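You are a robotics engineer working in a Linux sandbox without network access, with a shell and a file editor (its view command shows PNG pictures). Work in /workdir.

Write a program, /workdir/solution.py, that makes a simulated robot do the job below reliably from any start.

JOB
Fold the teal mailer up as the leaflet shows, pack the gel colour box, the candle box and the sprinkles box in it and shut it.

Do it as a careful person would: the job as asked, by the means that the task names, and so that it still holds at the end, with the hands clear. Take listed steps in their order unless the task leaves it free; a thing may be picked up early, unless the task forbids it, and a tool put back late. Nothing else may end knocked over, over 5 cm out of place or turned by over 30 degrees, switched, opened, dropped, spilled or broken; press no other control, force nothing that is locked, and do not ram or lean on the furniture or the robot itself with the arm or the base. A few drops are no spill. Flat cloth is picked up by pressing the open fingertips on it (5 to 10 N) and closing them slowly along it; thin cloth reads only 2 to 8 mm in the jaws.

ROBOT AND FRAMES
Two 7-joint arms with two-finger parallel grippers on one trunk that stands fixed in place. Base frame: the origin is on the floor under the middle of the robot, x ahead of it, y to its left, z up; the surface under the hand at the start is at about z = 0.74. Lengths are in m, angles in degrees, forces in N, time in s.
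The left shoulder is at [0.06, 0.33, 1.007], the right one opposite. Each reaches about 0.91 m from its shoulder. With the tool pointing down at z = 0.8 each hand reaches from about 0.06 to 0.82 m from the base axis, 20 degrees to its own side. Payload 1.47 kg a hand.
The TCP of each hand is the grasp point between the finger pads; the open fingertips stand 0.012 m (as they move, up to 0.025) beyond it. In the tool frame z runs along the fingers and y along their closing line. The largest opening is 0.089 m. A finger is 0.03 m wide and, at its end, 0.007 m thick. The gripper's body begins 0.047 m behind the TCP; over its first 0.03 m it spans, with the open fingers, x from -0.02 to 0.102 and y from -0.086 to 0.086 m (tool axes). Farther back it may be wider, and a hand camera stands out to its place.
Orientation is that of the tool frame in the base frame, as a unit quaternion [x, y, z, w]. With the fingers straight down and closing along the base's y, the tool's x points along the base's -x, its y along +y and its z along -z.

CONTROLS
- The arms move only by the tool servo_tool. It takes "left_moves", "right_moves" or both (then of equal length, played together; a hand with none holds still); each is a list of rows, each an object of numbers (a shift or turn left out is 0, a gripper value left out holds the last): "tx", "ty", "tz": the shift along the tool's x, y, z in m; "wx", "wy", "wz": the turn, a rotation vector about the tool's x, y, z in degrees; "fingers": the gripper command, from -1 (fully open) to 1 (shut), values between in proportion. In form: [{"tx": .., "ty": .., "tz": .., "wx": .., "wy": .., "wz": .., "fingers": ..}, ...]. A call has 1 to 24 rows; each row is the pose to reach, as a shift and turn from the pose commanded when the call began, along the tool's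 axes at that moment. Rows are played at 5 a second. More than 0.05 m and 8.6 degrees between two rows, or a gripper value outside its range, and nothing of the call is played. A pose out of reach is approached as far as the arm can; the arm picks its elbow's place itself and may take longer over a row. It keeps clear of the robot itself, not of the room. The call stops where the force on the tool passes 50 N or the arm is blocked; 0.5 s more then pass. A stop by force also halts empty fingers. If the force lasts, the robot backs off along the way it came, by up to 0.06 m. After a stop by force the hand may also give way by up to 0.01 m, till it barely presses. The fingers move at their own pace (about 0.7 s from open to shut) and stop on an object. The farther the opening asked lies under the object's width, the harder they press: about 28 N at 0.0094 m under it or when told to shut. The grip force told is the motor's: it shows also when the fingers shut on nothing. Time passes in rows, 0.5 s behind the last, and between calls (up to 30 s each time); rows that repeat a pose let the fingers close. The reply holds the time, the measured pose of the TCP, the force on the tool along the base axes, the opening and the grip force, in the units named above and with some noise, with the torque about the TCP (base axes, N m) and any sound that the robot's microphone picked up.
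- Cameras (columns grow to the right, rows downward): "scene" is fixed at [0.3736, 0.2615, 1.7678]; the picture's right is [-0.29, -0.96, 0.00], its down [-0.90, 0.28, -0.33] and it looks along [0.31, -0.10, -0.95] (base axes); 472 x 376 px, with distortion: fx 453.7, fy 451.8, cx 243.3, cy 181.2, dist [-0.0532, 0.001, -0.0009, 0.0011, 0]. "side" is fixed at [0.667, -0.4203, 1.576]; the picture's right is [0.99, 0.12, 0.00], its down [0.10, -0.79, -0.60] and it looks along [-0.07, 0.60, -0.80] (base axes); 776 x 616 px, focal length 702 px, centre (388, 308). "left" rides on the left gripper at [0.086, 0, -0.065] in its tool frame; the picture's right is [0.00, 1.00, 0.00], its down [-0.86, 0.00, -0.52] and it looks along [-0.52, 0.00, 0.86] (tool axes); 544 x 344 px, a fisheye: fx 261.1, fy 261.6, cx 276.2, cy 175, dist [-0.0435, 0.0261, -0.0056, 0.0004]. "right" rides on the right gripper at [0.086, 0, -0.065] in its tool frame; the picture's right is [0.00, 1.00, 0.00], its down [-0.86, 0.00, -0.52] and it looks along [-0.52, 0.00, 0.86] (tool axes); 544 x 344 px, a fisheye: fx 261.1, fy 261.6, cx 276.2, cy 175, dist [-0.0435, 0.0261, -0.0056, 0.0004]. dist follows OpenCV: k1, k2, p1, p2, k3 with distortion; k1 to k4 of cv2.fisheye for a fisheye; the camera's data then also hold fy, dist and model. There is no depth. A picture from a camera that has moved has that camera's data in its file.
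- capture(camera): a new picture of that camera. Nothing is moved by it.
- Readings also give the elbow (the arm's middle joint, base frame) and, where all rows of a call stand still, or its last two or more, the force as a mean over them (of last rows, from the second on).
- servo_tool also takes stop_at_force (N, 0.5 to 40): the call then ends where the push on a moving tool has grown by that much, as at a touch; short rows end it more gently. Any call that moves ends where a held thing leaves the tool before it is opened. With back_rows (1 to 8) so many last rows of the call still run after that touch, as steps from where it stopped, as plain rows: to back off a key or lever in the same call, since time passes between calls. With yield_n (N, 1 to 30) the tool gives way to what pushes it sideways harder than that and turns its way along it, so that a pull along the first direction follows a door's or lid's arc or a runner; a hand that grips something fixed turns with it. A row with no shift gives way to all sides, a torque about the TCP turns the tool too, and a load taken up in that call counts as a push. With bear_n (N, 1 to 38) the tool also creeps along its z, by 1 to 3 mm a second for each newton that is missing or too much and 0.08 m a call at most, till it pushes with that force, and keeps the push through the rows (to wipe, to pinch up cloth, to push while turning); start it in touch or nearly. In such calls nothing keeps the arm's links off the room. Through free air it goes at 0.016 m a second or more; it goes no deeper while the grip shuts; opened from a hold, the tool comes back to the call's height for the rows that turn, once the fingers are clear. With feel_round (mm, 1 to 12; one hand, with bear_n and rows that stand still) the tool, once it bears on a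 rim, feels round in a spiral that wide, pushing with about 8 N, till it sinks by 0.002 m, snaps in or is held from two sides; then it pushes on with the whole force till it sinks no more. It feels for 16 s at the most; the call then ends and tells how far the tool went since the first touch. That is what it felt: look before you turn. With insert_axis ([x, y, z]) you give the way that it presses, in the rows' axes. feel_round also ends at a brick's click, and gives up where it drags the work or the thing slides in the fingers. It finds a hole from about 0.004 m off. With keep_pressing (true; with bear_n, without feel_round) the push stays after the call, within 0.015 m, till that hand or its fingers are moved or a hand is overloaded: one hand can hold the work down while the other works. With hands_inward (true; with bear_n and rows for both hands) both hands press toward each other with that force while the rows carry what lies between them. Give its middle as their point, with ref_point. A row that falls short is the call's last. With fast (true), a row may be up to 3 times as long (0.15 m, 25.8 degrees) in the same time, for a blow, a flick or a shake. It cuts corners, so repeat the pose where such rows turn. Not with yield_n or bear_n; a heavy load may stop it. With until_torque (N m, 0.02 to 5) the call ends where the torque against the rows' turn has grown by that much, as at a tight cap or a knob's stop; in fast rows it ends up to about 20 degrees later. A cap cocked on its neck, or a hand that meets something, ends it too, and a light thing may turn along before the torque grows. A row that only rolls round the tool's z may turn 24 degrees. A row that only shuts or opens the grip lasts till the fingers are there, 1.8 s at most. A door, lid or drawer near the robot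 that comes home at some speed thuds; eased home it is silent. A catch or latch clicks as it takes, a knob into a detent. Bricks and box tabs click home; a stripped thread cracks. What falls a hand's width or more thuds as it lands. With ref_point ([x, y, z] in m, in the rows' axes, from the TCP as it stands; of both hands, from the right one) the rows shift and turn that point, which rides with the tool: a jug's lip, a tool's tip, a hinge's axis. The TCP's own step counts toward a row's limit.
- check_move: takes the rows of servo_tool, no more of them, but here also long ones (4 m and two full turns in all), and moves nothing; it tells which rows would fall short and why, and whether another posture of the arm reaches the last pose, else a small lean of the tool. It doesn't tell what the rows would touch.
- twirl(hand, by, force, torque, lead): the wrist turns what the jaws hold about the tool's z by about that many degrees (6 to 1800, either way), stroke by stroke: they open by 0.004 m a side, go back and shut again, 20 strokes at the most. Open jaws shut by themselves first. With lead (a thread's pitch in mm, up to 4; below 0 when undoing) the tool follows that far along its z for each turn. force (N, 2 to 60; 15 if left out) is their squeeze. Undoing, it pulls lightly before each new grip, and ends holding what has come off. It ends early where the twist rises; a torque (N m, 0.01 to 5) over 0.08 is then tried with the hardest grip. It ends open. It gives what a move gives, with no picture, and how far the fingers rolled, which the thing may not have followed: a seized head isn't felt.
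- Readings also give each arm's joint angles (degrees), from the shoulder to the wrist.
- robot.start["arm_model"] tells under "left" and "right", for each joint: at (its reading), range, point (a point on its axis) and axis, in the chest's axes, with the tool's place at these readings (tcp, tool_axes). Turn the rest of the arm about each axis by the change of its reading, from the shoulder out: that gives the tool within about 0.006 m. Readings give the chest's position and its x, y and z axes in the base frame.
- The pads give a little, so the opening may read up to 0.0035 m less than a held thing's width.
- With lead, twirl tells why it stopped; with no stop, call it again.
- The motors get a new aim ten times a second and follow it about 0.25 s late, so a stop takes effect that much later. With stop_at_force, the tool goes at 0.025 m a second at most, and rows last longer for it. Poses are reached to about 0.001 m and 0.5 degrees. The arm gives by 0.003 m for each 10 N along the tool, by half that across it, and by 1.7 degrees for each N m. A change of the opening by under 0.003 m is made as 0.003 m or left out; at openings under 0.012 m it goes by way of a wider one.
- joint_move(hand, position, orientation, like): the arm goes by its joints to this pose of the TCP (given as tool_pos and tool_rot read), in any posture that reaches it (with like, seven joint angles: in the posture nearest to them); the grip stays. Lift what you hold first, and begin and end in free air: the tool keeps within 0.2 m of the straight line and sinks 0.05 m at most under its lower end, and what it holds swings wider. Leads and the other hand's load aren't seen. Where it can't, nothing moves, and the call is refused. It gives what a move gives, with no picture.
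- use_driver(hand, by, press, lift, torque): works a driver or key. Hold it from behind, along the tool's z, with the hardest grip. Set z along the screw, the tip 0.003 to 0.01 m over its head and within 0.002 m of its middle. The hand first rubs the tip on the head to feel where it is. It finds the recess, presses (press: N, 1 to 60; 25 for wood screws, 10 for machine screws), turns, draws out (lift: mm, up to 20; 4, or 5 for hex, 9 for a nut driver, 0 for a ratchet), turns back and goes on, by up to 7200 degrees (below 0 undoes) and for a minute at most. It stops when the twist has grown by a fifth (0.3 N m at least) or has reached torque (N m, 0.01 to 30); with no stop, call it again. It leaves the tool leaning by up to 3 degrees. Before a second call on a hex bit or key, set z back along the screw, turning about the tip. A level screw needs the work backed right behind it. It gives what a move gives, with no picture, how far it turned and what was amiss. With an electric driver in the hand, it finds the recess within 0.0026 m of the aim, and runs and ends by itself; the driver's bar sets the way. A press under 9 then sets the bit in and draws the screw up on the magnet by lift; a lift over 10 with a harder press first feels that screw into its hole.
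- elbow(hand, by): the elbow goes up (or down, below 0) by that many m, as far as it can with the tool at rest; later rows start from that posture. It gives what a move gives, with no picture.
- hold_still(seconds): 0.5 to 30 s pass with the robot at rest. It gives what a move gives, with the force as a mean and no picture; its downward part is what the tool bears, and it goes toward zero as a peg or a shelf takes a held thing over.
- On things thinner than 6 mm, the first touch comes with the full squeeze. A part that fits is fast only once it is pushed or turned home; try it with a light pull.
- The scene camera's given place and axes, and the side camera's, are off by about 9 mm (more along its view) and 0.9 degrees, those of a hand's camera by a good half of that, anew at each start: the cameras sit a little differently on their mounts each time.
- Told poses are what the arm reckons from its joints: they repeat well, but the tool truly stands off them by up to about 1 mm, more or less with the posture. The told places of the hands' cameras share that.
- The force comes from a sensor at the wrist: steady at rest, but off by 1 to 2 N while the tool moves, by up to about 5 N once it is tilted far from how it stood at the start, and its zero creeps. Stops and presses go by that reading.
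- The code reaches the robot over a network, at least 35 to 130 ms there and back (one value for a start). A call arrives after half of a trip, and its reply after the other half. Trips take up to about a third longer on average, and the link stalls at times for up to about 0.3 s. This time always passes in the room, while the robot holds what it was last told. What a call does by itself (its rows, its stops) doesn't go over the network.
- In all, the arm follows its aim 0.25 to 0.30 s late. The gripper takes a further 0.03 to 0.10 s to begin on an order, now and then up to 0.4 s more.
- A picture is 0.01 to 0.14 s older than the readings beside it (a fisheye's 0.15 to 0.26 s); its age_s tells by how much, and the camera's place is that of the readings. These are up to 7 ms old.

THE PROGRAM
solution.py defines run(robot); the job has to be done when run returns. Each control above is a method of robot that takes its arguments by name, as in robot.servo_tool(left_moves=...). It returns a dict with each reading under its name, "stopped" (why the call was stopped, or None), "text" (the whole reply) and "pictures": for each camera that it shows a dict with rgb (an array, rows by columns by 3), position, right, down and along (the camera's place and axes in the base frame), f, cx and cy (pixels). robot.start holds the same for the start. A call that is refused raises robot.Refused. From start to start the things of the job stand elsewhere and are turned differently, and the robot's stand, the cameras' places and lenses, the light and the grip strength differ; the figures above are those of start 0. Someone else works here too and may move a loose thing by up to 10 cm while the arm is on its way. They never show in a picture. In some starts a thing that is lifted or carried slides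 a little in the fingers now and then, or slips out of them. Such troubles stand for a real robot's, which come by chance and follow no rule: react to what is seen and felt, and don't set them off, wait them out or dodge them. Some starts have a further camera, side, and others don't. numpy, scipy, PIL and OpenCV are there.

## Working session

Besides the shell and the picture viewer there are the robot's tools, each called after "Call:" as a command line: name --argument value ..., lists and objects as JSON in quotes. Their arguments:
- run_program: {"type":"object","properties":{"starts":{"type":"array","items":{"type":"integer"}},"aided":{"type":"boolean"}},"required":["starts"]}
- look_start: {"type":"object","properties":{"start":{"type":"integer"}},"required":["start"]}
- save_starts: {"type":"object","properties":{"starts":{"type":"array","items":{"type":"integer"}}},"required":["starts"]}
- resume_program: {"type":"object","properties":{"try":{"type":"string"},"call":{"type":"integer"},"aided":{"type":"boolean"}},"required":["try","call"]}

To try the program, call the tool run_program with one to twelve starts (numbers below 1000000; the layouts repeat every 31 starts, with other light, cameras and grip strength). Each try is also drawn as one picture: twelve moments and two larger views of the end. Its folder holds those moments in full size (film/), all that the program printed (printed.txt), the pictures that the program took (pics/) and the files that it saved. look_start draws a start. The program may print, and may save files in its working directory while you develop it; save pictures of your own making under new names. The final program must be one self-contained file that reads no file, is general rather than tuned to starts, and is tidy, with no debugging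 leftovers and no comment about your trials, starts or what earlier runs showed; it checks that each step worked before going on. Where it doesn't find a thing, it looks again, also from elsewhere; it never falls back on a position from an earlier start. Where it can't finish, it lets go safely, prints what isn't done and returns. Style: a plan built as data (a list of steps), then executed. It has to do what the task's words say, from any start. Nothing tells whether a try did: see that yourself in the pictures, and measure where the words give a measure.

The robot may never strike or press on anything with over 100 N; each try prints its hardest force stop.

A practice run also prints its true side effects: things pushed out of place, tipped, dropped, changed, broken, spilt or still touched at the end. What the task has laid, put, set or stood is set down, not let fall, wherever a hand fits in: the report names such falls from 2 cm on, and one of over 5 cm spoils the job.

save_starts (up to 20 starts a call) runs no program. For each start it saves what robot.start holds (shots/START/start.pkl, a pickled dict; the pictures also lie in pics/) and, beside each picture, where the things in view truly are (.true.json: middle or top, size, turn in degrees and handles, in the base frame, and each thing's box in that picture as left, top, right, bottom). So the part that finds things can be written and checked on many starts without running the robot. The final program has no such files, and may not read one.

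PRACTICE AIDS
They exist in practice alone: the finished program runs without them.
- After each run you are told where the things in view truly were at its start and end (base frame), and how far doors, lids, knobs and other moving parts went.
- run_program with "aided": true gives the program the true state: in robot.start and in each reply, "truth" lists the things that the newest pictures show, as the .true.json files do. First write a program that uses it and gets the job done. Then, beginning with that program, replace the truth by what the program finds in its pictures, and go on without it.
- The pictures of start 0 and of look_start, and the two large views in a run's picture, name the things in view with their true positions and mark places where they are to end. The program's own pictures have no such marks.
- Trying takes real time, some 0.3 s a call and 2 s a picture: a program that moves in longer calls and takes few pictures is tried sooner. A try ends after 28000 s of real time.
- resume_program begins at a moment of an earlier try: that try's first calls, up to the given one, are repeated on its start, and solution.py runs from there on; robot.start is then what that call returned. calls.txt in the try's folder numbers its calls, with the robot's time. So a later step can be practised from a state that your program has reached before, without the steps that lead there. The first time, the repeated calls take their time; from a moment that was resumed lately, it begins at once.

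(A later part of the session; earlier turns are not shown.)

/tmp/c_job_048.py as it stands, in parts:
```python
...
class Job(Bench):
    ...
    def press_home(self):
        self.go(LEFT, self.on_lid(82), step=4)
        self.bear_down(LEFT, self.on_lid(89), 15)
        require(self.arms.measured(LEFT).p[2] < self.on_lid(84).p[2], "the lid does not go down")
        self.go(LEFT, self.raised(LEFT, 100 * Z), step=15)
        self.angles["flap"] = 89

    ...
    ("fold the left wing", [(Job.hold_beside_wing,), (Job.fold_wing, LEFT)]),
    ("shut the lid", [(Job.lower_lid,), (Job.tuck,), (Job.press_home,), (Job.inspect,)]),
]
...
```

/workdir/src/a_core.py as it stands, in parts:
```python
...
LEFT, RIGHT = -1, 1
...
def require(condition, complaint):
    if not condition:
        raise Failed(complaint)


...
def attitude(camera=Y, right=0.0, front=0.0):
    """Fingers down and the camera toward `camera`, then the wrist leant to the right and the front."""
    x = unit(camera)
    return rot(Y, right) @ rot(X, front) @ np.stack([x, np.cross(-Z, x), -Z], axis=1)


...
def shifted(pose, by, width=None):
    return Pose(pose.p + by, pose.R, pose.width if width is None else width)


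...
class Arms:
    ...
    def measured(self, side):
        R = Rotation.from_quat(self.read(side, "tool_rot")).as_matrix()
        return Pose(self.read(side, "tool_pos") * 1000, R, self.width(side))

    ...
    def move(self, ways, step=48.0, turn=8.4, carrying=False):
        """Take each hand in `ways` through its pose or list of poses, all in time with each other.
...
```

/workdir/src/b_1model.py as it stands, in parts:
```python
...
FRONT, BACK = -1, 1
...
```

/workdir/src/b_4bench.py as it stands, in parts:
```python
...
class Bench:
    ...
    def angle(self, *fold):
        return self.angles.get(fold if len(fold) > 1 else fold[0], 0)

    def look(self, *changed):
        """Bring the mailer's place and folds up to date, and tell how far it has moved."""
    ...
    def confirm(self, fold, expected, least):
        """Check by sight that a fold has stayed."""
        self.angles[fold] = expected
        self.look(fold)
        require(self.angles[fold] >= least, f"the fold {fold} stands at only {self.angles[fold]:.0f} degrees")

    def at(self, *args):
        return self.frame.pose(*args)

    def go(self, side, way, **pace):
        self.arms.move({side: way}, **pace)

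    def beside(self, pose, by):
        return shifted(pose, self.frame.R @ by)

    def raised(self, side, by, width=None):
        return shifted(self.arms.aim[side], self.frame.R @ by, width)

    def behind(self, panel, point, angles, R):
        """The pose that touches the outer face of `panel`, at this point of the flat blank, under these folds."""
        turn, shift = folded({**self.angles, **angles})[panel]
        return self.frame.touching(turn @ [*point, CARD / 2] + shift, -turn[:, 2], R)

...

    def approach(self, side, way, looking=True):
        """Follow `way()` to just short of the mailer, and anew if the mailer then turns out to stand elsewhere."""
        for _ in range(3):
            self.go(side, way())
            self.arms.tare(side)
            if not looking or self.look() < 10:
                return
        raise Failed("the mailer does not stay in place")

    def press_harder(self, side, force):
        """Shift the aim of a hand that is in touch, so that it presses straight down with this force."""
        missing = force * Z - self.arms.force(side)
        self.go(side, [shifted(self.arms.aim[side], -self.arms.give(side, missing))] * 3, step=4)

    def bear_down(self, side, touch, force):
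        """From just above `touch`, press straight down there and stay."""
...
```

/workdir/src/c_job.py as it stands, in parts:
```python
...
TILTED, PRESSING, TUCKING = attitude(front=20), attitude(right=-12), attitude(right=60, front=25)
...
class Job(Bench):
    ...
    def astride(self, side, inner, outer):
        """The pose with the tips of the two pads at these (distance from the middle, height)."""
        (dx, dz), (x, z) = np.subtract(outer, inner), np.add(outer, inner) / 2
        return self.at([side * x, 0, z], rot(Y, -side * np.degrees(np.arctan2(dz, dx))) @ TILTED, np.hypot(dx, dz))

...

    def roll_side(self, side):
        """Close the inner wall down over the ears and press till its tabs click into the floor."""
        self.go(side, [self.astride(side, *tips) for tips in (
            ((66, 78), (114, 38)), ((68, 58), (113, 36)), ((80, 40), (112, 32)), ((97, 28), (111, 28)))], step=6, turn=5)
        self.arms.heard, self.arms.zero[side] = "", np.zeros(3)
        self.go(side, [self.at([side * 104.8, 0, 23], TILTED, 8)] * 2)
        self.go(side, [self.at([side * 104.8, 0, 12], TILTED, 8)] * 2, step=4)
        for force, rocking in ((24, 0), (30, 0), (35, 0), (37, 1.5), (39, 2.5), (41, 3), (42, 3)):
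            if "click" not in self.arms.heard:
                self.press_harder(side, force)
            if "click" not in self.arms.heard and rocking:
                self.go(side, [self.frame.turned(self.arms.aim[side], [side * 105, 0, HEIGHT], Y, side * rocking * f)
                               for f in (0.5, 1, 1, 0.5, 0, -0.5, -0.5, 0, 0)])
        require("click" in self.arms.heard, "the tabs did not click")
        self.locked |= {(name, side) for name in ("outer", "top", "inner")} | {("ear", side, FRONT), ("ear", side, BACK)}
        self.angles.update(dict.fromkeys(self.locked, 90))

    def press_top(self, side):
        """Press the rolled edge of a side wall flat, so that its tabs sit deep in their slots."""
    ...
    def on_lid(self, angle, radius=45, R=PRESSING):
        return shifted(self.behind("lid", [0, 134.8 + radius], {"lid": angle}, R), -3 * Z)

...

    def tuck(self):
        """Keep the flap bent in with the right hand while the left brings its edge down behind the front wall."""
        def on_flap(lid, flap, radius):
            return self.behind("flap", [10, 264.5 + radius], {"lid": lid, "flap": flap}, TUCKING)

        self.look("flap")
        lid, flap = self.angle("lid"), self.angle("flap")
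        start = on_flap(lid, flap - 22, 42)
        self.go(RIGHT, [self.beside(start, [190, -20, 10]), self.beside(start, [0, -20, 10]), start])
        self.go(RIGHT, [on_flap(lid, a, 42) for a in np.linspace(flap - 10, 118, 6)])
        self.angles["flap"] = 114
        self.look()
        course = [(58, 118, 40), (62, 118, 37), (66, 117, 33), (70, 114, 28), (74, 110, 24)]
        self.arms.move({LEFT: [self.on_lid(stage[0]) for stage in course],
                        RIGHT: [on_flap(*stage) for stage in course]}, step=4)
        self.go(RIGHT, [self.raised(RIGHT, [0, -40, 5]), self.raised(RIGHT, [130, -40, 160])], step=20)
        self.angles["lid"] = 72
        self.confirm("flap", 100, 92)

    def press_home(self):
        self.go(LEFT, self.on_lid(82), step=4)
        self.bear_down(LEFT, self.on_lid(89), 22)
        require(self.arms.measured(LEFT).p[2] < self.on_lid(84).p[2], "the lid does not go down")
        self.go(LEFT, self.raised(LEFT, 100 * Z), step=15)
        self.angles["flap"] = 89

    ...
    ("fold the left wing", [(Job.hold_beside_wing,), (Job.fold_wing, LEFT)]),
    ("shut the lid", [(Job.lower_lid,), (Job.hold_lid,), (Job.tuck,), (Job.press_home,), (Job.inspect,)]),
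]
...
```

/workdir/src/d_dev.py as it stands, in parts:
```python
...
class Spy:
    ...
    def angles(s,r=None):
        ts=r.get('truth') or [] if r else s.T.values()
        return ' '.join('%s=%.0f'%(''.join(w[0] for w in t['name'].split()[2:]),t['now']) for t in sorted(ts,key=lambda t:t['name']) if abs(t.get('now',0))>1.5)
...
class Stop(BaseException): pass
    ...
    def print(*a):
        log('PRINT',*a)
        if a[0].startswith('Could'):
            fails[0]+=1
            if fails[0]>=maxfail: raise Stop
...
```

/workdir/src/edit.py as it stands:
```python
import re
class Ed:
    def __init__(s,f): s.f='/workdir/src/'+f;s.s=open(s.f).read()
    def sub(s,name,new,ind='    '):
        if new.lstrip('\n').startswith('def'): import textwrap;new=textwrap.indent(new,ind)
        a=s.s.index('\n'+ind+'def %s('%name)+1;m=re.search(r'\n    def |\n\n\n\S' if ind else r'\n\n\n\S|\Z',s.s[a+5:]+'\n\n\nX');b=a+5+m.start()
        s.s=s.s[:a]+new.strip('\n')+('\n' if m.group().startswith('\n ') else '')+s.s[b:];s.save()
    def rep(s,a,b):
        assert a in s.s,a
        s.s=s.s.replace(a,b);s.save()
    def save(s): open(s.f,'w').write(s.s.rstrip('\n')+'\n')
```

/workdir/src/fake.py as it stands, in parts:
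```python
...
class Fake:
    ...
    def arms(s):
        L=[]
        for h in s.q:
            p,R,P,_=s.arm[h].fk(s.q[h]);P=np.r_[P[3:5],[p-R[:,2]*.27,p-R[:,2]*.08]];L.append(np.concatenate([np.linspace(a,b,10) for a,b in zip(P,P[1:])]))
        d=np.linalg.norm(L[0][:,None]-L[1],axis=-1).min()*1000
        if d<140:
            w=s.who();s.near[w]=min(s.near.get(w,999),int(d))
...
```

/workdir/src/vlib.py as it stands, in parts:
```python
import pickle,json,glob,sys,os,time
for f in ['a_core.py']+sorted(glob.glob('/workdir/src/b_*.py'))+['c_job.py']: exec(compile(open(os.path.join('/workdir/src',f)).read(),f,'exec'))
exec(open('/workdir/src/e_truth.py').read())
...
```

```bash
cd /workdir/src; cat > /tmp/r2.py <<'E'
import pickle,glob,sys,numpy as np
for run in sorted(glob.glob('/workdir/runs/%s*'%sys.argv[1])):
    try: D=pickle.load(open(run+'/data.pkl','rb'))
    except Exception: continue
    T={};out=[]
    for n,who,r,aim in D:
        for t in r.get('truth') or []:
            k=t['name']
            if 'now' in t or 'inside' in k: continue
            if k in T:
                d=np.linalg.norm(np.subtract(t['centre'],T[k][0])[:2])*1000;w=who.split(':')[0]
                if d>12 and w not in('slide','put_in','push_aside') and n-T[k][1]<400: out.append('#%d(%d) %s %s %.0f'%(n,n-T[k][1],w,k[:5],d))
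            T[k]=t['centre'],n
    print(run[-11:],*out,sep='; ')
E
python3 /tmp/r2.py 048 | cut -c1-400; python3 /tmp/r2.py 04[4-7] | cut -c1-300; for d in ../runs/048*; do echo -n "$(grep -c 'push_aside:8' $d/log.txt) "; done
```

```text
048_start31; #57(1) kink_front teal  40; #58(1) kink_front teal  32; #347(1) pinch teal  17; #347(1) pinch gel c 16; #347(1) pinch candl 15; #347(1) pinch sprin 16; #348(1) pinch_lid teal  14; #348(1) pinch_lid gel c 15; #348(1) pinch_lid candl 13; #348(1) pinch_lid sprin 14
048_start36; #52(1) kink_front teal  40; #53(1) kink_front teal  32
048_start38; #54(1) kink_front teal  40; #55(1) kink_front teal  32; #342(1) pinch teal  20; #342(1) pinch gel c 22; #342(1) pinch candl 18; #342(1) pinch sprin 22; #343(1) pinch_lid teal  16; #343(1) pinch_lid gel c 18; #343(1) pinch_lid candl 16; #343(1) pinch_lid sprin 17
048_start39; #53(1) kink_front teal  40; #54(1) kink_front teal  32; #418(1) tuck teal  57; #418(1) tuck gel c 60; #418(1) tuck candl 55; #418(1) tuck sprin 57; #423(1) tuck teal  12; #423(1) tuck candl 17; #423(1) tuck sprin 12; #479(1) tuck teal  16; #479(1) tuck candl 19; #479(1) tuck sprin 15; #534(1) tuck teal  14; #534(1) tuck candl 17; #534(1) tuck sprin 15
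048_start40; #56(1) kink_front teal  40; #57(1) kink_front teal  32
048_start43; #54(1) kink_front teal  40; #55(1) kink_front teal  32; #364(1) pinch teal  18; #364(1) pinch gel c 16; #364(1) pinch candl 19; #364(1) pinch sprin 20; #365(1) pinch_lid teal  15; #365(1) pinch_lid gel c 16; #365(1) pinch_lid candl 15; #365(1) pinch_lid sprin 16
048_start48; #52(1) kink_front teal  41; #53(1) kink_front teal  33; #330(1) pinch teal  18; #330(1) pinch gel c 19; #330(1) pinch candl 18; #330(1) pinch sprin 18; #331(1) pinch_lid teal  16; #331(1) pinch_lid gel c 18; #331(1) pinch_lid candl 16; #331(1) pinch_lid sprin 17
048_start50; #54(1) kink_front teal  40; #55(1) kink_front teal  32; #328(1) pinch teal  18; #328(1) pinch gel c 19; #328(1) pinch candl 16; #328(1) pinch sprin 15; #329(1) pinch_lid teal  15; #329(1) pinch_lid gel c 17; #329(1) pinch_lid candl 15; #329(1) pinch_lid sprin 17
048_start51; #55(1) kink_front teal  41; #56(1) kink_front teal  33; #344(1) pinch teal  17; #344(1) pinch gel c 16; #344(1) pinch candl 16; #344(1) pinch sprin 17; #345(1) pinch_lid teal  15; #345(1) pinch_lid gel c 17; #345(1) pinch_lid candl 15; #345(1) pinch_lid sprin 15
048_start53; #55(1) kink_front teal  40; #56(1) kink_front teal  31; #332(1) pinch teal  16; #332(1) pinch gel c 16; #332(1) pinch candl 15; #332(1) pinch sprin 15; #333(1) pinch_lid teal  14; #333(1) pinch_lid gel c 14; #333(1) pinch_lid candl 14; #333(1) pinch_lid sprin 14
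048_start54; #55(1) kink_front teal  40; #56(1) kink_front teal  31; #330(1) pinch teal  18; #330(1) pinch gel c 15; #330(1) pinch candl 15; #330(1) pinch sprin 13; #331(1) pinch_lid teal  14; #331(1) pinch_lid gel c 16; #331(1) pinch_lid candl 14; #331(1) pinch_lid sprin 15
048_start55; #54(1) kink_front teal  41; #55(1) kink_front teal  33; #343(1) pinch teal  17; #343(1) pinch gel c 15; #343(1) pinch candl 13; #343(1) pinch sprin 14; #344(1) pinch_lid teal  15; #344(1) pinch_lid gel c 17; #344(1) pinch_lid candl 15; #344(1) pinch_lid sprin 16
2 0 2 2 2 2 2 2 2 2 2 2 Traceback (most recent call last):
  File "/tmp/r2.py", line 6, in <module>
    for n,who,r,aim in D:
        ^^^^^^^^^^^
ValueError: too many values to unpack (expected 4)
```

```bash
cd /workdir/src; cp /tmp/c_job_048.py c_job.py; cat > /tmp/p.py <<'E'
from edit import Ed
e=Ed('c_job.py')
e.sub('roll_side','''def roll_side(self, side):
    """Close the inner wall down over the ears and press till its tabs click into the floor."""
    def press(width):
        self.go(side, self.astride(side, (97, 28), (111, 28)), step=6, turn=5)
        self.go(side, [self.at([side * 104.8, 0, 23], TILTED, width)] * 2)
        self.go(side, [self.at([side * 104.8, 0, 12], TILTED, width)] * 2, step=4)
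        for force in (24, 30, 35, 39, 42, 42, 43, 43):
            if "click" not in self.arms.heard:
                self.press_harder(side, force)
        return "click" in self.arms.heard

    self.go(side, [self.astride(side, *tips) for tips in (
        ((66, 78), (114, 38)), ((68, 58), (113, 36)), ((80, 40), (112, 32)))], step=6, turn=5)
    self.arms.heard, self.arms.zero[side] = "", np.zeros(3)
    require(any(map(press, (8, 7, 9))), "the tabs did not click")
    self.locked |= {(name, side) for name in ("outer", "top", "inner")} | {("ear", side, FRONT), ("ear", side, BACK)}
    self.angles.update(dict.fromkeys(self.locked, 90))
''')
e.sub('on_lid','''def on_lid(self, angle, radius=35, R=PRESSING):
    return shifted(self.behind("lid", [0, 134.8 + radius], {"lid": angle}, R), -4 * Z)

def hold_lid(self):
    """Slide the left fingertips down to near the hinge, where they bear hard enough to steady the tray."""
    R = attitude(right=-12, front=-25)
    self.approach(LEFT, lambda: [self.on_lid(52, 130, R), self.on_lid(53, 90, R), self.on_lid(54)], step=10, turn=5)
''')
e.sub('tuck','''def tuck(self):
    """Keep the flap bent in with the right hand while the left brings its edge down behind the front wall."""
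    def on_flap(lid, flap, radius):
        return self.behind("flap", [10, 264.5 + radius], {"lid": lid, "flap": flap}, TUCKING)

    lid, flap = self.angle("lid"), self.angle("flap")
    start = on_flap(lid, flap - 22, 42)
    self.go(RIGHT, [self.beside(start, [190, -20, 10]), self.beside(start, [0, -20, 10]), start])
    self.go(RIGHT, [on_flap(lid, a, 42) for a in np.linspace(flap - 10, 118, 6)])
    self.angles["flap"] = 114
    self.look()
    course = [(58, 118, 40), (62, 118, 37), (66, 117, 33), (70, 114, 28), (74, 110, 24)]
    self.arms.move({LEFT: [self.on_lid(stage[0]) for stage in course],
                    RIGHT: [on_flap(*stage) for stage in course]}, step=4)
    self.go(RIGHT, [self.raised(RIGHT, [0, -40, 5]), self.raised(RIGHT, [130, -40, 160])], step=20)
    self.angles["lid"] = 72
    self.confirm("flap", 100, 92)
''')
e.rep('(Job.lower_lid,), (Job.tuck,)','(Job.lower_lid,), (Job.hold_lid,), (Job.tuck,)')
e.rep('self.bear_down(LEFT, self.on_lid(89), 15)','self.bear_down(LEFT, self.on_lid(86), 24)')
e.rep('< self.on_lid(84).p[2]','< self.on_lid(78).p[2]')
e=Ed('b_4bench.py')
e.rep('def approach(self, side, way, looking=True):','def approach(self, side, way, looking=True, **pace):')
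e.rep('self.go(side, way())','self.go(side, way(), **pace)')
E
PYTHONPATH=. python3 /tmp/p.py; ./mk ""; sed -n 1,200p fake.py | cut -c1-220 | head -70
```

```text
"""Kinematic stand-in for the robot: catches errors, reach and joint limits."""
import traceback,sys,pickle,json,glob,os
import numpy as np
from scipy.spatial.transform import Rotation as Rot
import builtins
exec(open('/workdir/dev/kin.py').read())
CLEAR=os.environ.get('CLEAR');C={};exec(open('/workdir/src/clear.py').read(),C)
class Fake:
    class Refused(Exception): pass
    def __init__(s,start,G):
        s.G=G;s.start=pickle.load(open(f'/workdir/shots/{start}/start.pkl','rb'))
        T={}
        for f in glob.glob(f'/workdir/shots/{start}/pics/*.true.json'):
            for t in json.load(open(f))['things']: T[t['name']]=t
        s.T=T;s.start['truth']=list(T.values());s.fake=True
        H=('left','right')
        s.arm={h:Arm(s.start,h) for h in H};s.q={h:s.arm[h].q0.copy() for h in H}
        if os.environ.get('FROM'):
            run,call=os.environ['FROM'].split();d=[d for d in pickle.load(open(f'/workdir/runs/{run}/data.pkl','rb')) if d[0]<=int(call) and 'left_joint angles' in d[2]][-1]
            s.q={h:np.array(d[2][h+'_joint angles']) for h in H};s.start.update({k:v for k,v in d[2].items() if k.startswith(H)},clock=1)
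        s.P={h:s.arm[h].fk(s.q[h])[:2] for h in H};s.w={h:0.089 for h in H};s.t=0;s.n=0;s.trace=[];s.hits={};s.near={}
    def reply(s):
        s.n+=1
        r={'stopped':None,'text':'','clock':round(s.t,1),'truth':list(s.T.values()),'pictures':s.start['pictures']}
        for h in s.P:
            r.update({h+'_tool_pos':list(s.P[h][0]),h+'_tool_rot':list(Rot.from_matrix(s.P[h][1]).as_quat()),h+'_force':[0,0,0.],h+'_ft_torque':[0,0,0],h+'_grip_width':max(s.w[h],0.002),h+'_grasp_force':0,h+'_joint angle
        return r
    def servo_tool(s,left_moves=None,right_moves=None,**k):
        mv={h:m for h,m in (('left',left_moves),('right',right_moves)) if m}
        P0=dict(s.P);bad={}
        for i in range(len(next(iter(mv.values())))):
            for h,m in mv.items():
                r=m[i];p0,R0=P0[h]
                p=p0+R0@[r.get(a,0) for a in ('tx','ty','tz')];R=R0@Rot.from_rotvec([r.get(a,0) for a in ('wx','wy','wz')],degrees=True).as_matrix()
                s.P[h]=(p,R);s.q[h][3]=max(s.q[h][3],40);s.q[h],miss=s.arm[h].solve(p,R,s.q[h],n=15)
                if 'fingers' in r: s.w[h]=(1-r['fingers'])*0.0445
                if miss>0.002 or (s.q[h]<s.arm[h].lo).any() or (s.q[h]>s.arm[h].hi).any(): bad[h]=(i,round(miss,3),s.q[h].round())
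            s.arms();s.check(mv);s.t+=0.2;s.trace.append((s.n+1,dict(s.P),{h:q.copy() for h,q in s.q.items()},dict(s.w)))
        s.ext={h:(np.minimum(s.ext[h][0],q),np.maximum(s.ext[h][1],q)) for h,q in s.q.items()} if hasattr(s,"ext") else {h:(q,q) for h,q in s.q.items()}
        if bad:
            s.nbad=getattr(s,'nbad',0)+1
            if s.who()!=getattr(s,'lastbad',''): s.lastbad=s.who(); builtins.print(' call',s.n+1,s.who(),*[(h[0],round(b[1]*1000),list(map(int,b[2]))) for h,b in bad.items()])
        s.t+=0.7;return s.reply()
    def arms(s):
        L=[]
        for h in s.q:
            p,R,P,_=s.arm[h].fk(s.q[h]);P=np.r_[P[3:5],[p-R[:,2]*.27,p-R[:,2]*.08]];L.append(np.concatenate([np.linspace(a,b,10) for a,b in zip(P,P[1:])]))
        d=np.linalg.norm(L[0][:,None]-L[1],axis=-1).min()*1000
        if d<140:
            w=s.who();s.near[w]=min(s.near.get(w,999),int(d))
    def who(s): return [f.name for f in traceback.extract_stack()][6]+str(s.G.get("STEP",""))
    def check(s,mv):
        if not CLEAR: return
        f=sys._getframe(2)
        while f.f_code.co_name in('move','feel','go','servo_tool','<lambda>'): f=f.f_back
        job=f.f_locals['self'];who='%s:%d'%(f.f_code.co_name,f.f_lineno-f.f_code.co_firstlineno)
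        L={h:job.frame.carried(C['Pose'](p*1000,R,s.w[h]*1000),C['F0']) for h,(p,R) in s.P.items()}
        for h in mv:
            for k,v in C['clearance'](L[h],job.angles,L['left' if h=='right' else 'right'],limit=6).items():
                if k[0] in('tip','finger') and not k[1].startswith('other'): k=('F',k[1])
                d=s.hits.setdefault((s.n+1,who,h[0]),{});d[k]=min(d.get(k,99),v)
    def joint_move(s,hand,position,orientation,like=None):
        p=np.array(position);R=Rot.from_quat(orientation).as_matrix()
        q,miss=s.arm[hand].solve(p,R,like if like is not None else s.q[hand])
        if miss>0.002: builtins.print('call',s.n+1,'JUMP MISS',hand,miss)
        path=np.array([s.arm[hand].fk(x)[0] for x in np.linspace(s.q[hand],q,15)]);dev=path-np.linspace(path[0],path[-1],15)
        if os.environ.get('SWING'): builtins.print(' swing',s.who(),hand,np.int32(dev.min(0)*1000),np.int32(dev.max(0)*1000),np.int32(s.q[hand]),np.int32(q))
        s.t+=1+np.abs(q-s.q[hand]).max()/55;s.q[hand]=q;s.P[hand]=(p,R);return s.reply()
    def elbow(s,hand,by):
        for sw in np.linspace(s.q[hand][2],0,6): s.q[hand],miss=s.arm[hand].solve(*s.P[hand],s.q[hand],sw)
```

```bash
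cd /workdir/src; cat > /tmp/p.py <<'E'
from edit import Ed
e=Ed('c_job.py')
e.rep('''        require(self.arms.measured(LEFT).p[2] < self.on_lid(78).p[2], "the lid does not go down")\n''','')
E
PYTHONPATH=. python3 /tmp/p.py; ./mk ""; python3 fake.py 8 17 2>&1 | cut -c1-200 | tail -12; CLEAR=200 python3 fake.py 8 2>&1 | grep -E "hold_lid|tuck|press_home|approach" | tail -12 | cut -c1-260
```

```text
 call 98 pull_walls_up5 ('l', 0, [-16, 12, 12, 144, -5, 17, 177])
8 t 577  485,245,-93 535,210,-103 555,120,-97 480,130,-90 
 call 130 hold_right_wall6 ('l', 0, [-5, 9, 17, 129, -4, 35, -179])
17 t 583  485,155,-90 535,130,-103 555,120,-97 480,130,-90 
247 approach:3 l F/lid=-1 F/flap=-1
249 tuck:8 r F/flap=-1 knuckle/flap=-1 body/flap=4
250 tuck:12 l F/lid=-1
250 tuck:12 r F/flap=-1
252 press_home:1 l F/lid=-1
253 press_home:2 l F/lid=-1
254 press_home:3 l F/lid=-1
```

Call:
run_program --starts '[39,33,35,37,44,46,47,49,52,56,57,58]' --aided true

```text
start 39: the program ran to its end; ended at 683 s after 414 calls; force stops 0; side effects: none; picture: runs/050_start39/film.png
truly, at the start (base frame, m): teal mailer middle [0.562, 0.147, 0.741], turned -19.0 degrees; gel colour box middle [0.422, -0.238, 0.757], turned 86.0 degrees; teal mailer inside top [0.564, 0.151, 0.743], turned -19.0 degrees; candle box middle [0.605, -0.258, 0.757], turned 87.0 degrees; sprinkles box middle [0.513, -0.248, 0.758], turned 80.0 degrees; teal mailer left outer wall middle [0.428, 0.194, 0.741], turned to 0.0 degrees (shut 90.0, open 0.0); teal mailer left back ear middle [0.467, 0.285, 0.741], turned to 0.0 degrees (shut 90.0, open 0.0); teal mailer left wall top middle [0.392, 0.206, 0.741], turned to 0.0 degrees (shut 90.0, open 0.0); teal mailer back wall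 middle [0.595, 0.243, 0.741], turned to -0.0 degrees (shut 90.0, open 0.0); teal mailer left inner wall middle [0.358, 0.218, 0.741], turned to 0.0 degrees (shut 90.0, open 0.0); teal mailer left front ear middle [0.403, 0.097, 0.741], turned to -0.0 degrees (shut 90.0, open 0.0); teal mailer front wall middle [0.53, 0.053, 0.741], turned to 0.0 degrees (shut 90.0, open 0.0); teal mailer left lid wing middle [0.512, 0.377, 0.741], turned to 0.0 degrees (shut 90.0, open 0.0); black slate board middle [0.513, -0.248, 0.744], turned 84.0 degrees; teal mailer lid middle [0.627, 0.336, 0.741], turned to 0.0 degrees (shut 90.0, open 0.0); teal mailer right back ear middle [0.722, 0.197, 0.741], turned to 0.0 degrees (shut 90.0, open 0.0)
truly, at the end (base frame, m): teal mailer middle [0.472, 0.134, 0.741], turned -89.0 degrees; gel colour box middle [0.471, 0.194, 0.752], turned -180.0 degrees; teal mailer inside top [0.476, 0.134, 0.743], turned -89.0 degrees; candle box middle [0.472, 0.066, 0.752], turned -178.0 degrees; sprinkles box middle [0.471, 0.13, 0.753], turned -179.0 degrees; teal mailer left wall top middle [0.471, 0.239, 0.81], turned to 79.7 degrees (shut 90.0, open 0.0); teal mailer left outer wall middle [0.471, 0.243, 0.776], turned to 89.7 degrees (shut 90.0, open 0.0); teal mailer left back ear middle [0.506, 0.24, 0.774], turned to 89.6 degrees (shut 90.0, open 0.0); teal mailer left inner wall middle [0.471, 0.236, 0.777], turned to 99.6 degrees (shut 90.0, open 0.0); teal mailer left lid wing middle [0.471, 0.231, 0.782], turned to 90.4 degrees (shut 90.0, open 0.0); teal mailer left front ear middle [0.434, 0.239, 0.775], turned to 89.6 degrees (shut 90.0, open 0.0); teal mailer lid middle [0.472, 0.134, 0.808], turned to 90.4 degrees (shut 90.0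, open 0.0); teal mailer back wall middle [0.538, 0.135, 0.776], turned to 91.1 degrees (shut 90.0, open 0.0); teal mailer tuck flap middle [0.408, 0.134, 0.775], turned to 89.2 degrees (shut 90.0, open 0.0); teal mailer front wall middle [0.405, 0.134, 0.775], turned to 89.2 degrees (shut 90.0, open 0.0); teal mailer right wall top middle [0.473, 0.029, 0.81], turned to 75.7 degrees (shut 90.0, open 0.0)
truly, parts that move: teal mailer left outer wall turns from 90 (shut) to 0 (open) degrees: 0 at the start, 0 to 90.4 on the way, 89.7 at the end; teal mailer left back ear turns from 90 (shut) to 0 (open) degrees: 0 at the start, 0 to 156.7 on the way, 89.6 at the end; teal mailer left wall top turns from 90 (shut) to 0 (open) degrees: 0 at the start, -3.5 to 81.4 on the way, 79.7 at the end; teal mailer back wall turns from 90 (shut) to 0 (open) degrees: -0 at the start, -1.6 to 127.4 on the way, 91.1 at the end; teal mailer left inner wall turns from 90 (shut) to 0 (open) degrees: 0 at the start, 0 to 136 on the way, 99.6 at the end; teal mailer left front ear turns from 90 (shut) to 0 (open) degrees: -0 at the start, -1.8 to 156.8 on the way, 89.6 at the end; teal mailer front wall turns from 90 (shut) to 0 (open) degrees: 0 at the start, 0 to 135.1 on the way, 89.2 at the end; teal mailer left lid wing turns from 90 (shut) to 0 (open) degrees: 0 at the start, 0 to 152.6 on the way, 90.4 at the end

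start 33: the program ran to its end; ended at 674 s after 412 calls; force stops 0; side effects: none; picture: runs/050_start33/film.png
truly, at the start (base frame, m): teal mailer middle [0.521, 0.13, 0.741], turned -68.0 degrees; gel colour box middle [0.479, -0.227, 0.757], turned -12.0 degrees; teal mailer inside top [0.525, 0.131, 0.743], turned -68.0 degrees; candle box middle [0.434, -0.406, 0.757], turned -11.0 degrees; sprinkles box middle [0.457, -0.316, 0.758], turned -18.0 degrees; teal mailer front wall middle [0.428, 0.092, 0.741], turned to 0.0 degrees (shut 90.0, open 0.0); teal mailer left front ear middle [0.378, 0.218, 0.741], turned to -0.0 degrees (shut 90.0, open 0.0); teal mailer left outer wall middle [0.467, 0.262, 0.741], turned to 0.0 degrees (shut 90.0, open 0.0); teal mailer right front ear middle [0.48, -0.033, 0.741], turned to -0.0 degrees (shut 90.0, open 0.0); teal mailer right outer wall middle [0.574, -0.002, 0.741], turned to 0.0 degrees (shut 90.0, open 0.0); black slate board middle [0.457, -0.316, 0.744], turned -14.0 degrees; teal mailer back wall middle [0.614, 0.167, 0.741], turned to -0.0 degrees (shut 90.0, open 0.0); teal mailer left wall top middle [0.453, 0.296, 0.741], turned to 0.0 degrees (shut 90.0, open 0.0); teal mailer right wall top middle [0.588, -0.037, 0.741], turned to 0.0 degrees (shut 90.0, open 0.0); teal mailer left back ear middle [0.562, 0.292, 0.741], turned to 0.0 degrees (shut 90.0, open 0.0); teal mailer left inner wall middle [0.44, 0.33, 0.741], turned to 0.0 degrees (shut 90.0, open 0.0)
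truly, at the end (base frame, m): teal mailer middle [0.469, 0.132, 0.741], turned -91.0 degrees; gel colour box middle [0.471, 0.191, 0.752], turned 0.0 degrees; teal mailer inside top [0.473, 0.132, 0.743], turned -91.0 degrees; candle box middle [0.467, 0.069, 0.752], turned 180.0 degrees; sprinkles box middle [0.468, 0.13, 0.753], turned 0.0 degrees; teal mailer left wall top middle [0.47, 0.237, 0.81], turned to 79.1 degrees (shut 90.0, open 0.0); teal mailer left outer wall middle [0.47, 0.24, 0.776], turned to 89.7 degrees (shut 90.0, open 0.0); teal mailer left inner wall middle [0.47, 0.233, 0.777], turned to 100.2 degrees (shut 90.0, open 0.0); teal mailer left lid wing middle [0.47, 0.229, 0.782], turned to 89.9 degrees (shut 90.0, open 0.0); teal mailer left back ear middle [0.506, 0.237, 0.774], turned to 89.6 degrees (shut 90.0, open 0.0); teal mailer left front ear middle [0.433, 0.237, 0.775], turned to 89.6 degrees (shut 90.0, open 0.0); teal mailer lid middle [0.469, 0.132, 0.807], turned to 90.7 degrees (shut 90.0, open 0.0); teal mailer back wall middle [0.535, 0.131, 0.776], turned to 91.1 degrees (shut 90.0, open 0.0); teal mailer tuck flap middle [0.405, 0.133, 0.775], turned to 89.0 degrees (shut 90.0, open 0.0); teal mailer front wall middle [0.402, 0.133, 0.775], turned to 89.2 degrees (shut 90.0, open 0.0); teal mailer right wall top middle [0.468, 0.027, 0.81], turned to 75.5 degrees (shut 90.0, open 0.0)
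truly, parts that move: teal mailer front wall turns from 90 (shut) to 0 (open) degrees: 0 at the start, 0 to 134.8 on the way, 89.2 at the end; teal mailer left front ear turns from 90 (shut) to 0 (open) degrees: -0 at the start, -1.1 to 156.4 on the way, 89.6 at the end; teal mailer left outer wall turns from 90 (shut) to 0 (open) degrees: 0 at the start, 0 to 90.4 on the way, 89.7 at the end; teal mailer right front ear turns from 90 (shut) to 0 (open) degrees: -0 at the start, -1.1 to 159.1 on the way, 89.6 at the end; teal mailer right outer wall turns from 90 (shut) to 0 (open) degrees: 0 at the start, -0.4 to 90.4 on the way, 89.8 at the end; teal mailer back wall turns from 90 (shut) to 0 (open) degrees: -0 at the start, -1.6 to 125.3 on the way, 91.1 at the end; teal mailer left wall top turns from 90 (shut) to 0 (open) degrees: 0 at the start, -3.4 to 80.9 on the way, 79.1 at the end; teal mailer right wall top turns from 90 (shut) to 0 (open) degrees: 0 at the start, 0 to 80.8 on the way, 75.5 at the end

start 35: the program ran to its end; ended at 685 s after 418 calls; force stops 0; side effects: none; picture: runs/050_start35/film.png
truly, at the start (base frame, m): teal mailer middle [0.445, 0.205, 0.741], turned -101.0 degrees; gel colour box middle [0.556, -0.211, 0.757], turned -92.0 degrees; teal mailer inside top [0.449, 0.204, 0.743], turned -101.0 degrees; candle box middle [0.373, -0.198, 0.757], turned -91.0 degrees; sprinkles box middle [0.465, -0.204, 0.758], turned -98.0 degrees; teal mailer left back ear middle [0.568, 0.319, 0.741], turned to 0.0 degrees (shut 90.0, open 0.0); teal mailer left lid wing middle [0.665, 0.288, 0.741], turned to 0.0 degrees (shut 90.0, open 0.0); teal mailer back wall middle [0.544, 0.186, 0.741], turned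 to -0.0 degrees (shut 90.0, open 0.0); teal mailer left outer wall middle [0.472, 0.345, 0.741], turned to 0.0 degrees (shut 90.0, open 0.0); teal mailer lid middle [0.641, 0.168, 0.741], turned to 0.0 degrees (shut 90.0, open 0.0); teal mailer left wall top middle [0.479, 0.382, 0.741], turned to 0.0 degrees (shut 90.0, open 0.0); teal mailer left inner wall middle [0.486, 0.418, 0.741], turned to 0.0 degrees (shut 90.0, open 0.0); black slate board middle [0.465, -0.204, 0.744], turned -94.0 degrees; teal mailer tuck flap middle [0.735, 0.15, 0.741], turned to -0.0 degrees (shut 90.0, open 0.0); teal mailer left front ear middle [0.373, 0.356, 0.741], turned to -0.0 degrees (shut 90.0, open 0.0); teal mailer right inner wall middle [0.404, -0.008, 0.741], turned to 0.0 degrees (shut 90.0, open 0.0)
truly, at the end (base frame, m): teal mailer middle [0.471, 0.133, 0.741], turned -90.0 degrees; gel colour box middle [0.466, 0.193, 0.752], turned 0.0 degrees; teal mailer inside top [0.475, 0.133, 0.743], turned -90.0 degrees; candle box middle [0.469, 0.071, 0.752], turned 0.0 degrees; sprinkles box middle [0.473, 0.132, 0.753], turned -1.0 degrees; teal mailer left wall top middle [0.471, 0.239, 0.81], turned to 78.5 degrees (shut 90.0, open 0.0); teal mailer left outer wall middle [0.471, 0.242, 0.776], turned to 89.7 degrees (shut 90.0, open 0.0); teal mailer left back ear middle [0.507, 0.239, 0.774], turned to 89.6 degrees (shut 90.0, open 0.0); teal mailer left inner wall middle [0.471, 0.235, 0.777], turned to 100.7 degrees (shut 90.0, open 0.0); teal mailer left lid wing middle [0.471, 0.23, 0.782], turned to 91.1 degrees (shut 90.0, open 0.0); teal mailer left front ear middle [0.434, 0.238, 0.775], turned to 89.6 degrees (shut 90.0, open 0.0); teal mailer lid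 middle [0.471, 0.133, 0.807], turned to 90.7 degrees (shut 90.0, open 0.0); black slate board middle [0.465, -0.204, 0.744], turned -94.0 degrees; teal mailer back wall middle [0.537, 0.134, 0.776], turned to 91.1 degrees (shut 90.0, open 0.0); teal mailer tuck flap middle [0.407, 0.133, 0.775], turned to 88.9 degrees (shut 90.0, open 0.0); teal mailer front wall middle [0.404, 0.133, 0.775], turned to 89.2 degrees (shut 90.0, open 0.0)
truly, parts that move: teal mailer left back ear turns from 90 (shut) to 0 (open) degrees: 0 at the start, 0 to 159.5 on the way, 89.6 at the end; teal mailer left lid wing turns from 90 (shut) to 0 (open) degrees: 0 at the start, 0 to 153.6 on the way, 91.1 at the end; teal mailer back wall turns from 90 (shut) to 0 (open) degrees: -0 at the start, -1.6 to 126.9 on the way, 91.1 at the end; teal mailer left outer wall turns from 90 (shut) to 0 (open) degrees: 0 at the start, 0 to 90.4 on the way, 89.7 at the end; teal mailer lid turns from 90 (shut) to 0 (open) degrees: 0 at the start, -26.2 to 90.9 on the way, 90.7 at the end; teal mailer left wall top turns from 90 (shut) to 0 (open) degrees: 0 at the start, -0.2 to 80.3 on the way, 78.5 at the end; teal mailer left inner wall turns from 90 (shut) to 0 (open) degrees: 0 at the start, 0 to 131.5 on the way, 100.7 at the end; teal mailer tuck flap turns from 90 (shut) to 0 (open) degrees: -0 at the start, -2.6 to 139.6 on the way, 88.9 at the end

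start 37: the program ran to its end; ended at 643 s after 417 calls; force stops 0; side effects: none; picture: runs/050_start37/film.png
truly, at the start (base frame, m): teal mailer middle [0.469, 0.14, 0.741], turned -74.0 degrees; gel colour box middle [0.395, -0.226, 0.757], turned 101.0 degrees; teal mailer inside top [0.473, 0.141, 0.743], turned -74.0 degrees; candle box middle [0.577, -0.199, 0.757], turned 102.0 degrees; sprinkles box middle [0.486, -0.212, 0.758], turned 95.0 degrees; teal mailer front wall middle [0.373, 0.112, 0.741], turned to 0.0 degrees (shut 90.0, open 0.0); teal mailer left outer wall middle [0.429, 0.277, 0.741], turned to 0.0 degrees (shut 90.0, open 0.0); teal mailer back wall middle [0.566, 0.169, 0.741], turned to -0.0 degrees (shut 90.0, open 0.0); teal mailer left front ear middle [0.336, 0.242, 0.741], turned to -0.0 degrees (shut 90.0, open 0.0); teal mailer left wall top middle [0.418, 0.313, 0.741], turned to 0.0 degrees (shut 90.0, open 0.0); teal mailer right outer wall middle [0.509, 0.003, 0.741], turned to 0.0 degrees (shut 90.0, open 0.0); teal mailer left back ear middle [0.526, 0.298, 0.741], turned to 0.0 degrees (shut 90.0, open 0.0); teal mailer right front ear middle [0.412, -0.017, 0.741], turned to -0.0 degrees (shut 90.0, open 0.0); teal mailer left inner wall middle [0.408, 0.348, 0.741], turned to 0.0 degrees (shut 90.0, open 0.0); teal mailer right back ear middle [0.602, 0.039, 0.741], turned to 0.0 degrees (shut 90.0, open 0.0); teal mailer right wall top middle [0.52, -0.032, 0.741], turned to 0.0 degrees (shut 90.0, open 0.0)
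truly, at the end (base frame, m): teal mailer middle [0.475, 0.131, 0.741], turned -91.0 degrees; gel colour box middle [0.477, 0.192, 0.752], turned 179.0 degrees; teal mailer inside top [0.479, 0.131, 0.743], turned -91.0 degrees; candle box middle [0.475, 0.067, 0.752], turned 179.0 degrees; sprinkles box middle [0.476, 0.129, 0.753], turned 179.0 degrees; teal mailer left wall top middle [0.476, 0.236, 0.81], turned to 78.3 degrees (shut 90.0, open 0.0); teal mailer left outer wall middle [0.476, 0.24, 0.776], turned to 89.7 degrees (shut 90.0, open 0.0); teal mailer left inner wall middle [0.476, 0.233, 0.777], turned to 101.0 degrees (shut 90.0, open 0.0); teal mailer left lid wing middle [0.476, 0.228, 0.782], turned to 90.6 degrees (shut 90.0, open 0.0); teal mailer left back ear middle [0.512, 0.236, 0.774], turned to 89.6 degrees (shut 90.0, open 0.0); teal mailer left front ear middle [0.439, 0.237, 0.775], turned to 89.6 degrees (shut 90.0, open 0.0); teal mailer lid middle [0.475, 0.131, 0.807], turned to 90.7 degrees (shut 90.0, open 0.0); black slate board middle [0.486, -0.212, 0.744], turned 99.0 degrees; teal mailer back wall middle [0.541, 0.13, 0.776], turned to 91.1 degrees (shut 90.0, open 0.0); teal mailer tuck flap middle [0.411, 0.132, 0.775], turned to 89.0 degrees (shut 90.0, open 0.0); teal mailer front wall middle [0.408, 0.132, 0.775], turned to 89.2 degrees (shut 90.0, open 0.0)
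truly, parts that move: teal mailer front wall turns from 90 (shut) to 0 (open) degrees: 0 at the start, 0 to 134.9 on the way, 89.2 at the end; teal mailer left outer wall turns from 90 (shut) to 0 (open) degrees: 0 at the start, 0 to 90.4 on the way, 89.7 at the end; teal mailer back wall turns from 90 (shut) to 0 (open) degrees: -0 at the start, -1.6 to 127 on the way, 91.1 at the end; teal mailer left front ear turns from 90 (shut) to 0 (open) degrees: -0 at the start, -1.3 to 156.6 on the way, 89.6 at the end; teal mailer left wall top turns from 90 (shut) to 0 (open) degrees: 0 at the start, -4 to 80.5 on the way, 78.3 at the end; teal mailer right outer wall turns from 90 (shut) to 0 (open) degrees: 0 at the start, -0.3 to 90.4 on the way, 89.8 at the end; teal mailer left back ear turns from 90 (shut) to 0 (open) degrees: 0 at the start, 0 to 159.2 on the way, 89.6 at the end; teal mailer right front ear turns from 90 (shut) to 0 (open) degrees: -0 at the start, -1.3 to 159.6 on the way, 89.6 at the end

start 44: the program ran to its end; ended at 708 s after 450 calls; force stops 0; side effects: none; picture: runs/050_start44/film.png
truly, at the start (base frame, m): teal mailer middle [0.536, 0.194, 0.741], turned -71.0 degrees; gel colour box middle [0.496, -0.279, 0.757], turned 129.0 degrees; teal mailer inside top [0.54, 0.195, 0.743], turned -71.0 degrees; candle box middle [0.644, -0.169, 0.757], turned 130.0 degrees; sprinkles box middle [0.57, -0.224, 0.758], turned 123.0 degrees; black slate board middle [0.57, -0.224, 0.744], turned 127.0 degrees; teal mailer front wall middle [0.442, 0.161, 0.741], turned to 0.0 degrees (shut 90.0, open 0.0); teal mailer right front ear middle [0.487, 0.034, 0.741], turned to -0.0 degrees (shut 90.0, open 0.0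); teal mailer right inner wall middle [0.608, -0.011, 0.741], turned to 0.0 degrees (shut 90.0, open 0.0); teal mailer left front ear middle [0.398, 0.289, 0.741], turned to -0.0 degrees (shut 90.0, open 0.0); teal mailer right outer wall middle [0.583, 0.059, 0.741], turned to 0.0 degrees (shut 90.0, open 0.0); teal mailer right wall top middle [0.596, 0.024, 0.741], turned to 0.0 degrees (shut 90.0, open 0.0); teal mailer left outer wall middle [0.489, 0.328, 0.741], turned to 0.0 degrees (shut 90.0, open 0.0); teal mailer back wall middle [0.631, 0.227, 0.741], turned to -0.0 degrees (shut 90.0, open 0.0); teal mailer left wall top middle [0.477, 0.364, 0.741], turned to 0.0 degrees (shut 90.0, open 0.0); teal mailer right back ear middle [0.674, 0.099, 0.741], turned to 0.0 degrees (shut 90.0, open 0.0)
truly, at the end (base frame, m): teal mailer middle [0.471, 0.13, 0.741], turned -90.0 degrees; gel colour box middle [0.467, 0.19, 0.752], turned -179.0 degrees; teal mailer inside top [0.475, 0.13, 0.743], turned -90.0 degrees; candle box middle [0.472, 0.065, 0.752], turned -179.0 degrees; sprinkles box middle [0.469, 0.127, 0.753], turned -180.0 degrees; teal mailer left wall top middle [0.471, 0.236, 0.81], turned to 80.0 degrees (shut 90.0, open 0.0); teal mailer left outer wall middle [0.471, 0.239, 0.776], turned to 89.7 degrees (shut 90.0, open 0.0); teal mailer left inner wall middle [0.471, 0.232, 0.777], turned to 99.3 degrees (shut 90.0, open 0.0); teal mailer left lid wing middle [0.471, 0.228, 0.782], turned to 89.2 degrees (shut 90.0, open 0.0); teal mailer left back ear middle [0.506, 0.236, 0.774], turned to 89.6 degrees (shut 90.0, open 0.0); teal mailer left front ear middle [0.434, 0.235, 0.775], turned to 89.6 degrees (shut 90.0, open 0.0); teal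 mailer lid middle [0.471, 0.13, 0.807], turned to 90.8 degrees (shut 90.0, open 0.0); teal mailer back wall middle [0.537, 0.131, 0.776], turned to 91.1 degrees (shut 90.0, open 0.0); teal mailer tuck flap middle [0.407, 0.13, 0.774], turned to 88.9 degrees (shut 90.0, open 0.0); teal mailer front wall middle [0.404, 0.13, 0.775], turned to 89.2 degrees (shut 90.0, open 0.0); teal mailer right wall top middle [0.471, 0.025, 0.81], turned to 77.0 degrees (shut 90.0, open 0.0)
truly, parts that move: teal mailer front wall turns from 90 (shut) to 0 (open) degrees: 0 at the start, 0 to 135.5 on the way, 89.2 at the end; teal mailer right front ear turns from 90 (shut) to 0 (open) degrees: -0 at the start, -2.2 to 158.8 on the way, 89.6 at the end; teal mailer right inner wall turns from 90 (shut) to 0 (open) degrees: 0 at the start, 0 to 136.3 on the way, 102.2 at the end; teal mailer left front ear turns from 90 (shut) to 0 (open) degrees: -0 at the start, -2.2 to 157.2 on the way, 89.6 at the end; teal mailer right outer wall turns from 90 (shut) to 0 (open) degrees: 0 at the start, -0.3 to 90.4 on the way, 89.7 at the end; teal mailer right wall top turns from 90 (shut) to 0 (open) degrees: 0 at the start, -0.1 to 81 on the way, 77 at the end; teal mailer left outer wall turns from 90 (shut) to 0 (open) degrees: 0 at the start, 0 to 90.4 on the way, 89.7 at the end; teal mailer back wall turns from 90 (shut) to 0 (open) degrees: -0 at the start, -1.6 to 120.8 on the way, 91.1 at the end

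start 46: the program ran to its end; ended at 650 s after 425 calls; force stops 0; side effects: none; picture: runs/050_start46/film.png
truly, at the start (base frame, m): teal mailer middle [0.56, 0.254, 0.741], turned -84.0 degrees; gel colour box middle [0.509, -0.162, 0.757], turned 85.0 degrees; teal mailer inside top [0.564, 0.254, 0.743], turned -84.0 degrees; candle box middle [0.691, -0.184, 0.757], turned 86.0 degrees; sprinkles box middle [0.6, -0.173, 0.758], turned 79.0 degrees; black slate board middle [0.6, -0.173, 0.744], turned 83.0 degrees; teal mailer right front ear middle [0.475, 0.109, 0.741], turned to -0.0 degrees (shut 90.0, open 0.0); teal mailer front wall middle [0.46, 0.244, 0.741], turned to 0.0 degrees (shut 90.0, open 0.0); teal mailer right outer wall middle [0.575, 0.112, 0.741], turned to 0.0 degrees (shut 90.0, open 0.0); teal mailer right inner wall middle [0.582, 0.038, 0.741], turned to 0.0 degrees (shut 90.0, open 0.0); teal mailer right wall top middle [0.578, 0.075, 0.741], turned to 0.0 degrees (shut 90.0, open 0.0); teal mailer left front ear middle [0.447, 0.378, 0.741], turned to -0.0 degrees (shut 90.0, open 0.0); teal mailer right back ear middle [0.673, 0.13, 0.741], turned to 0.0 degrees (shut 90.0, open 0.0); teal mailer back wall middle [0.66, 0.264, 0.741], turned to -0.0 degrees (shut 90.0, open 0.0); teal mailer left outer wall middle [0.545, 0.396, 0.741], turned to 0.0 degrees (shut 90.0, open 0.0); teal mailer left wall top middle [0.541, 0.433, 0.741], turned to 0.0 degrees (shut 90.0, open 0.0)
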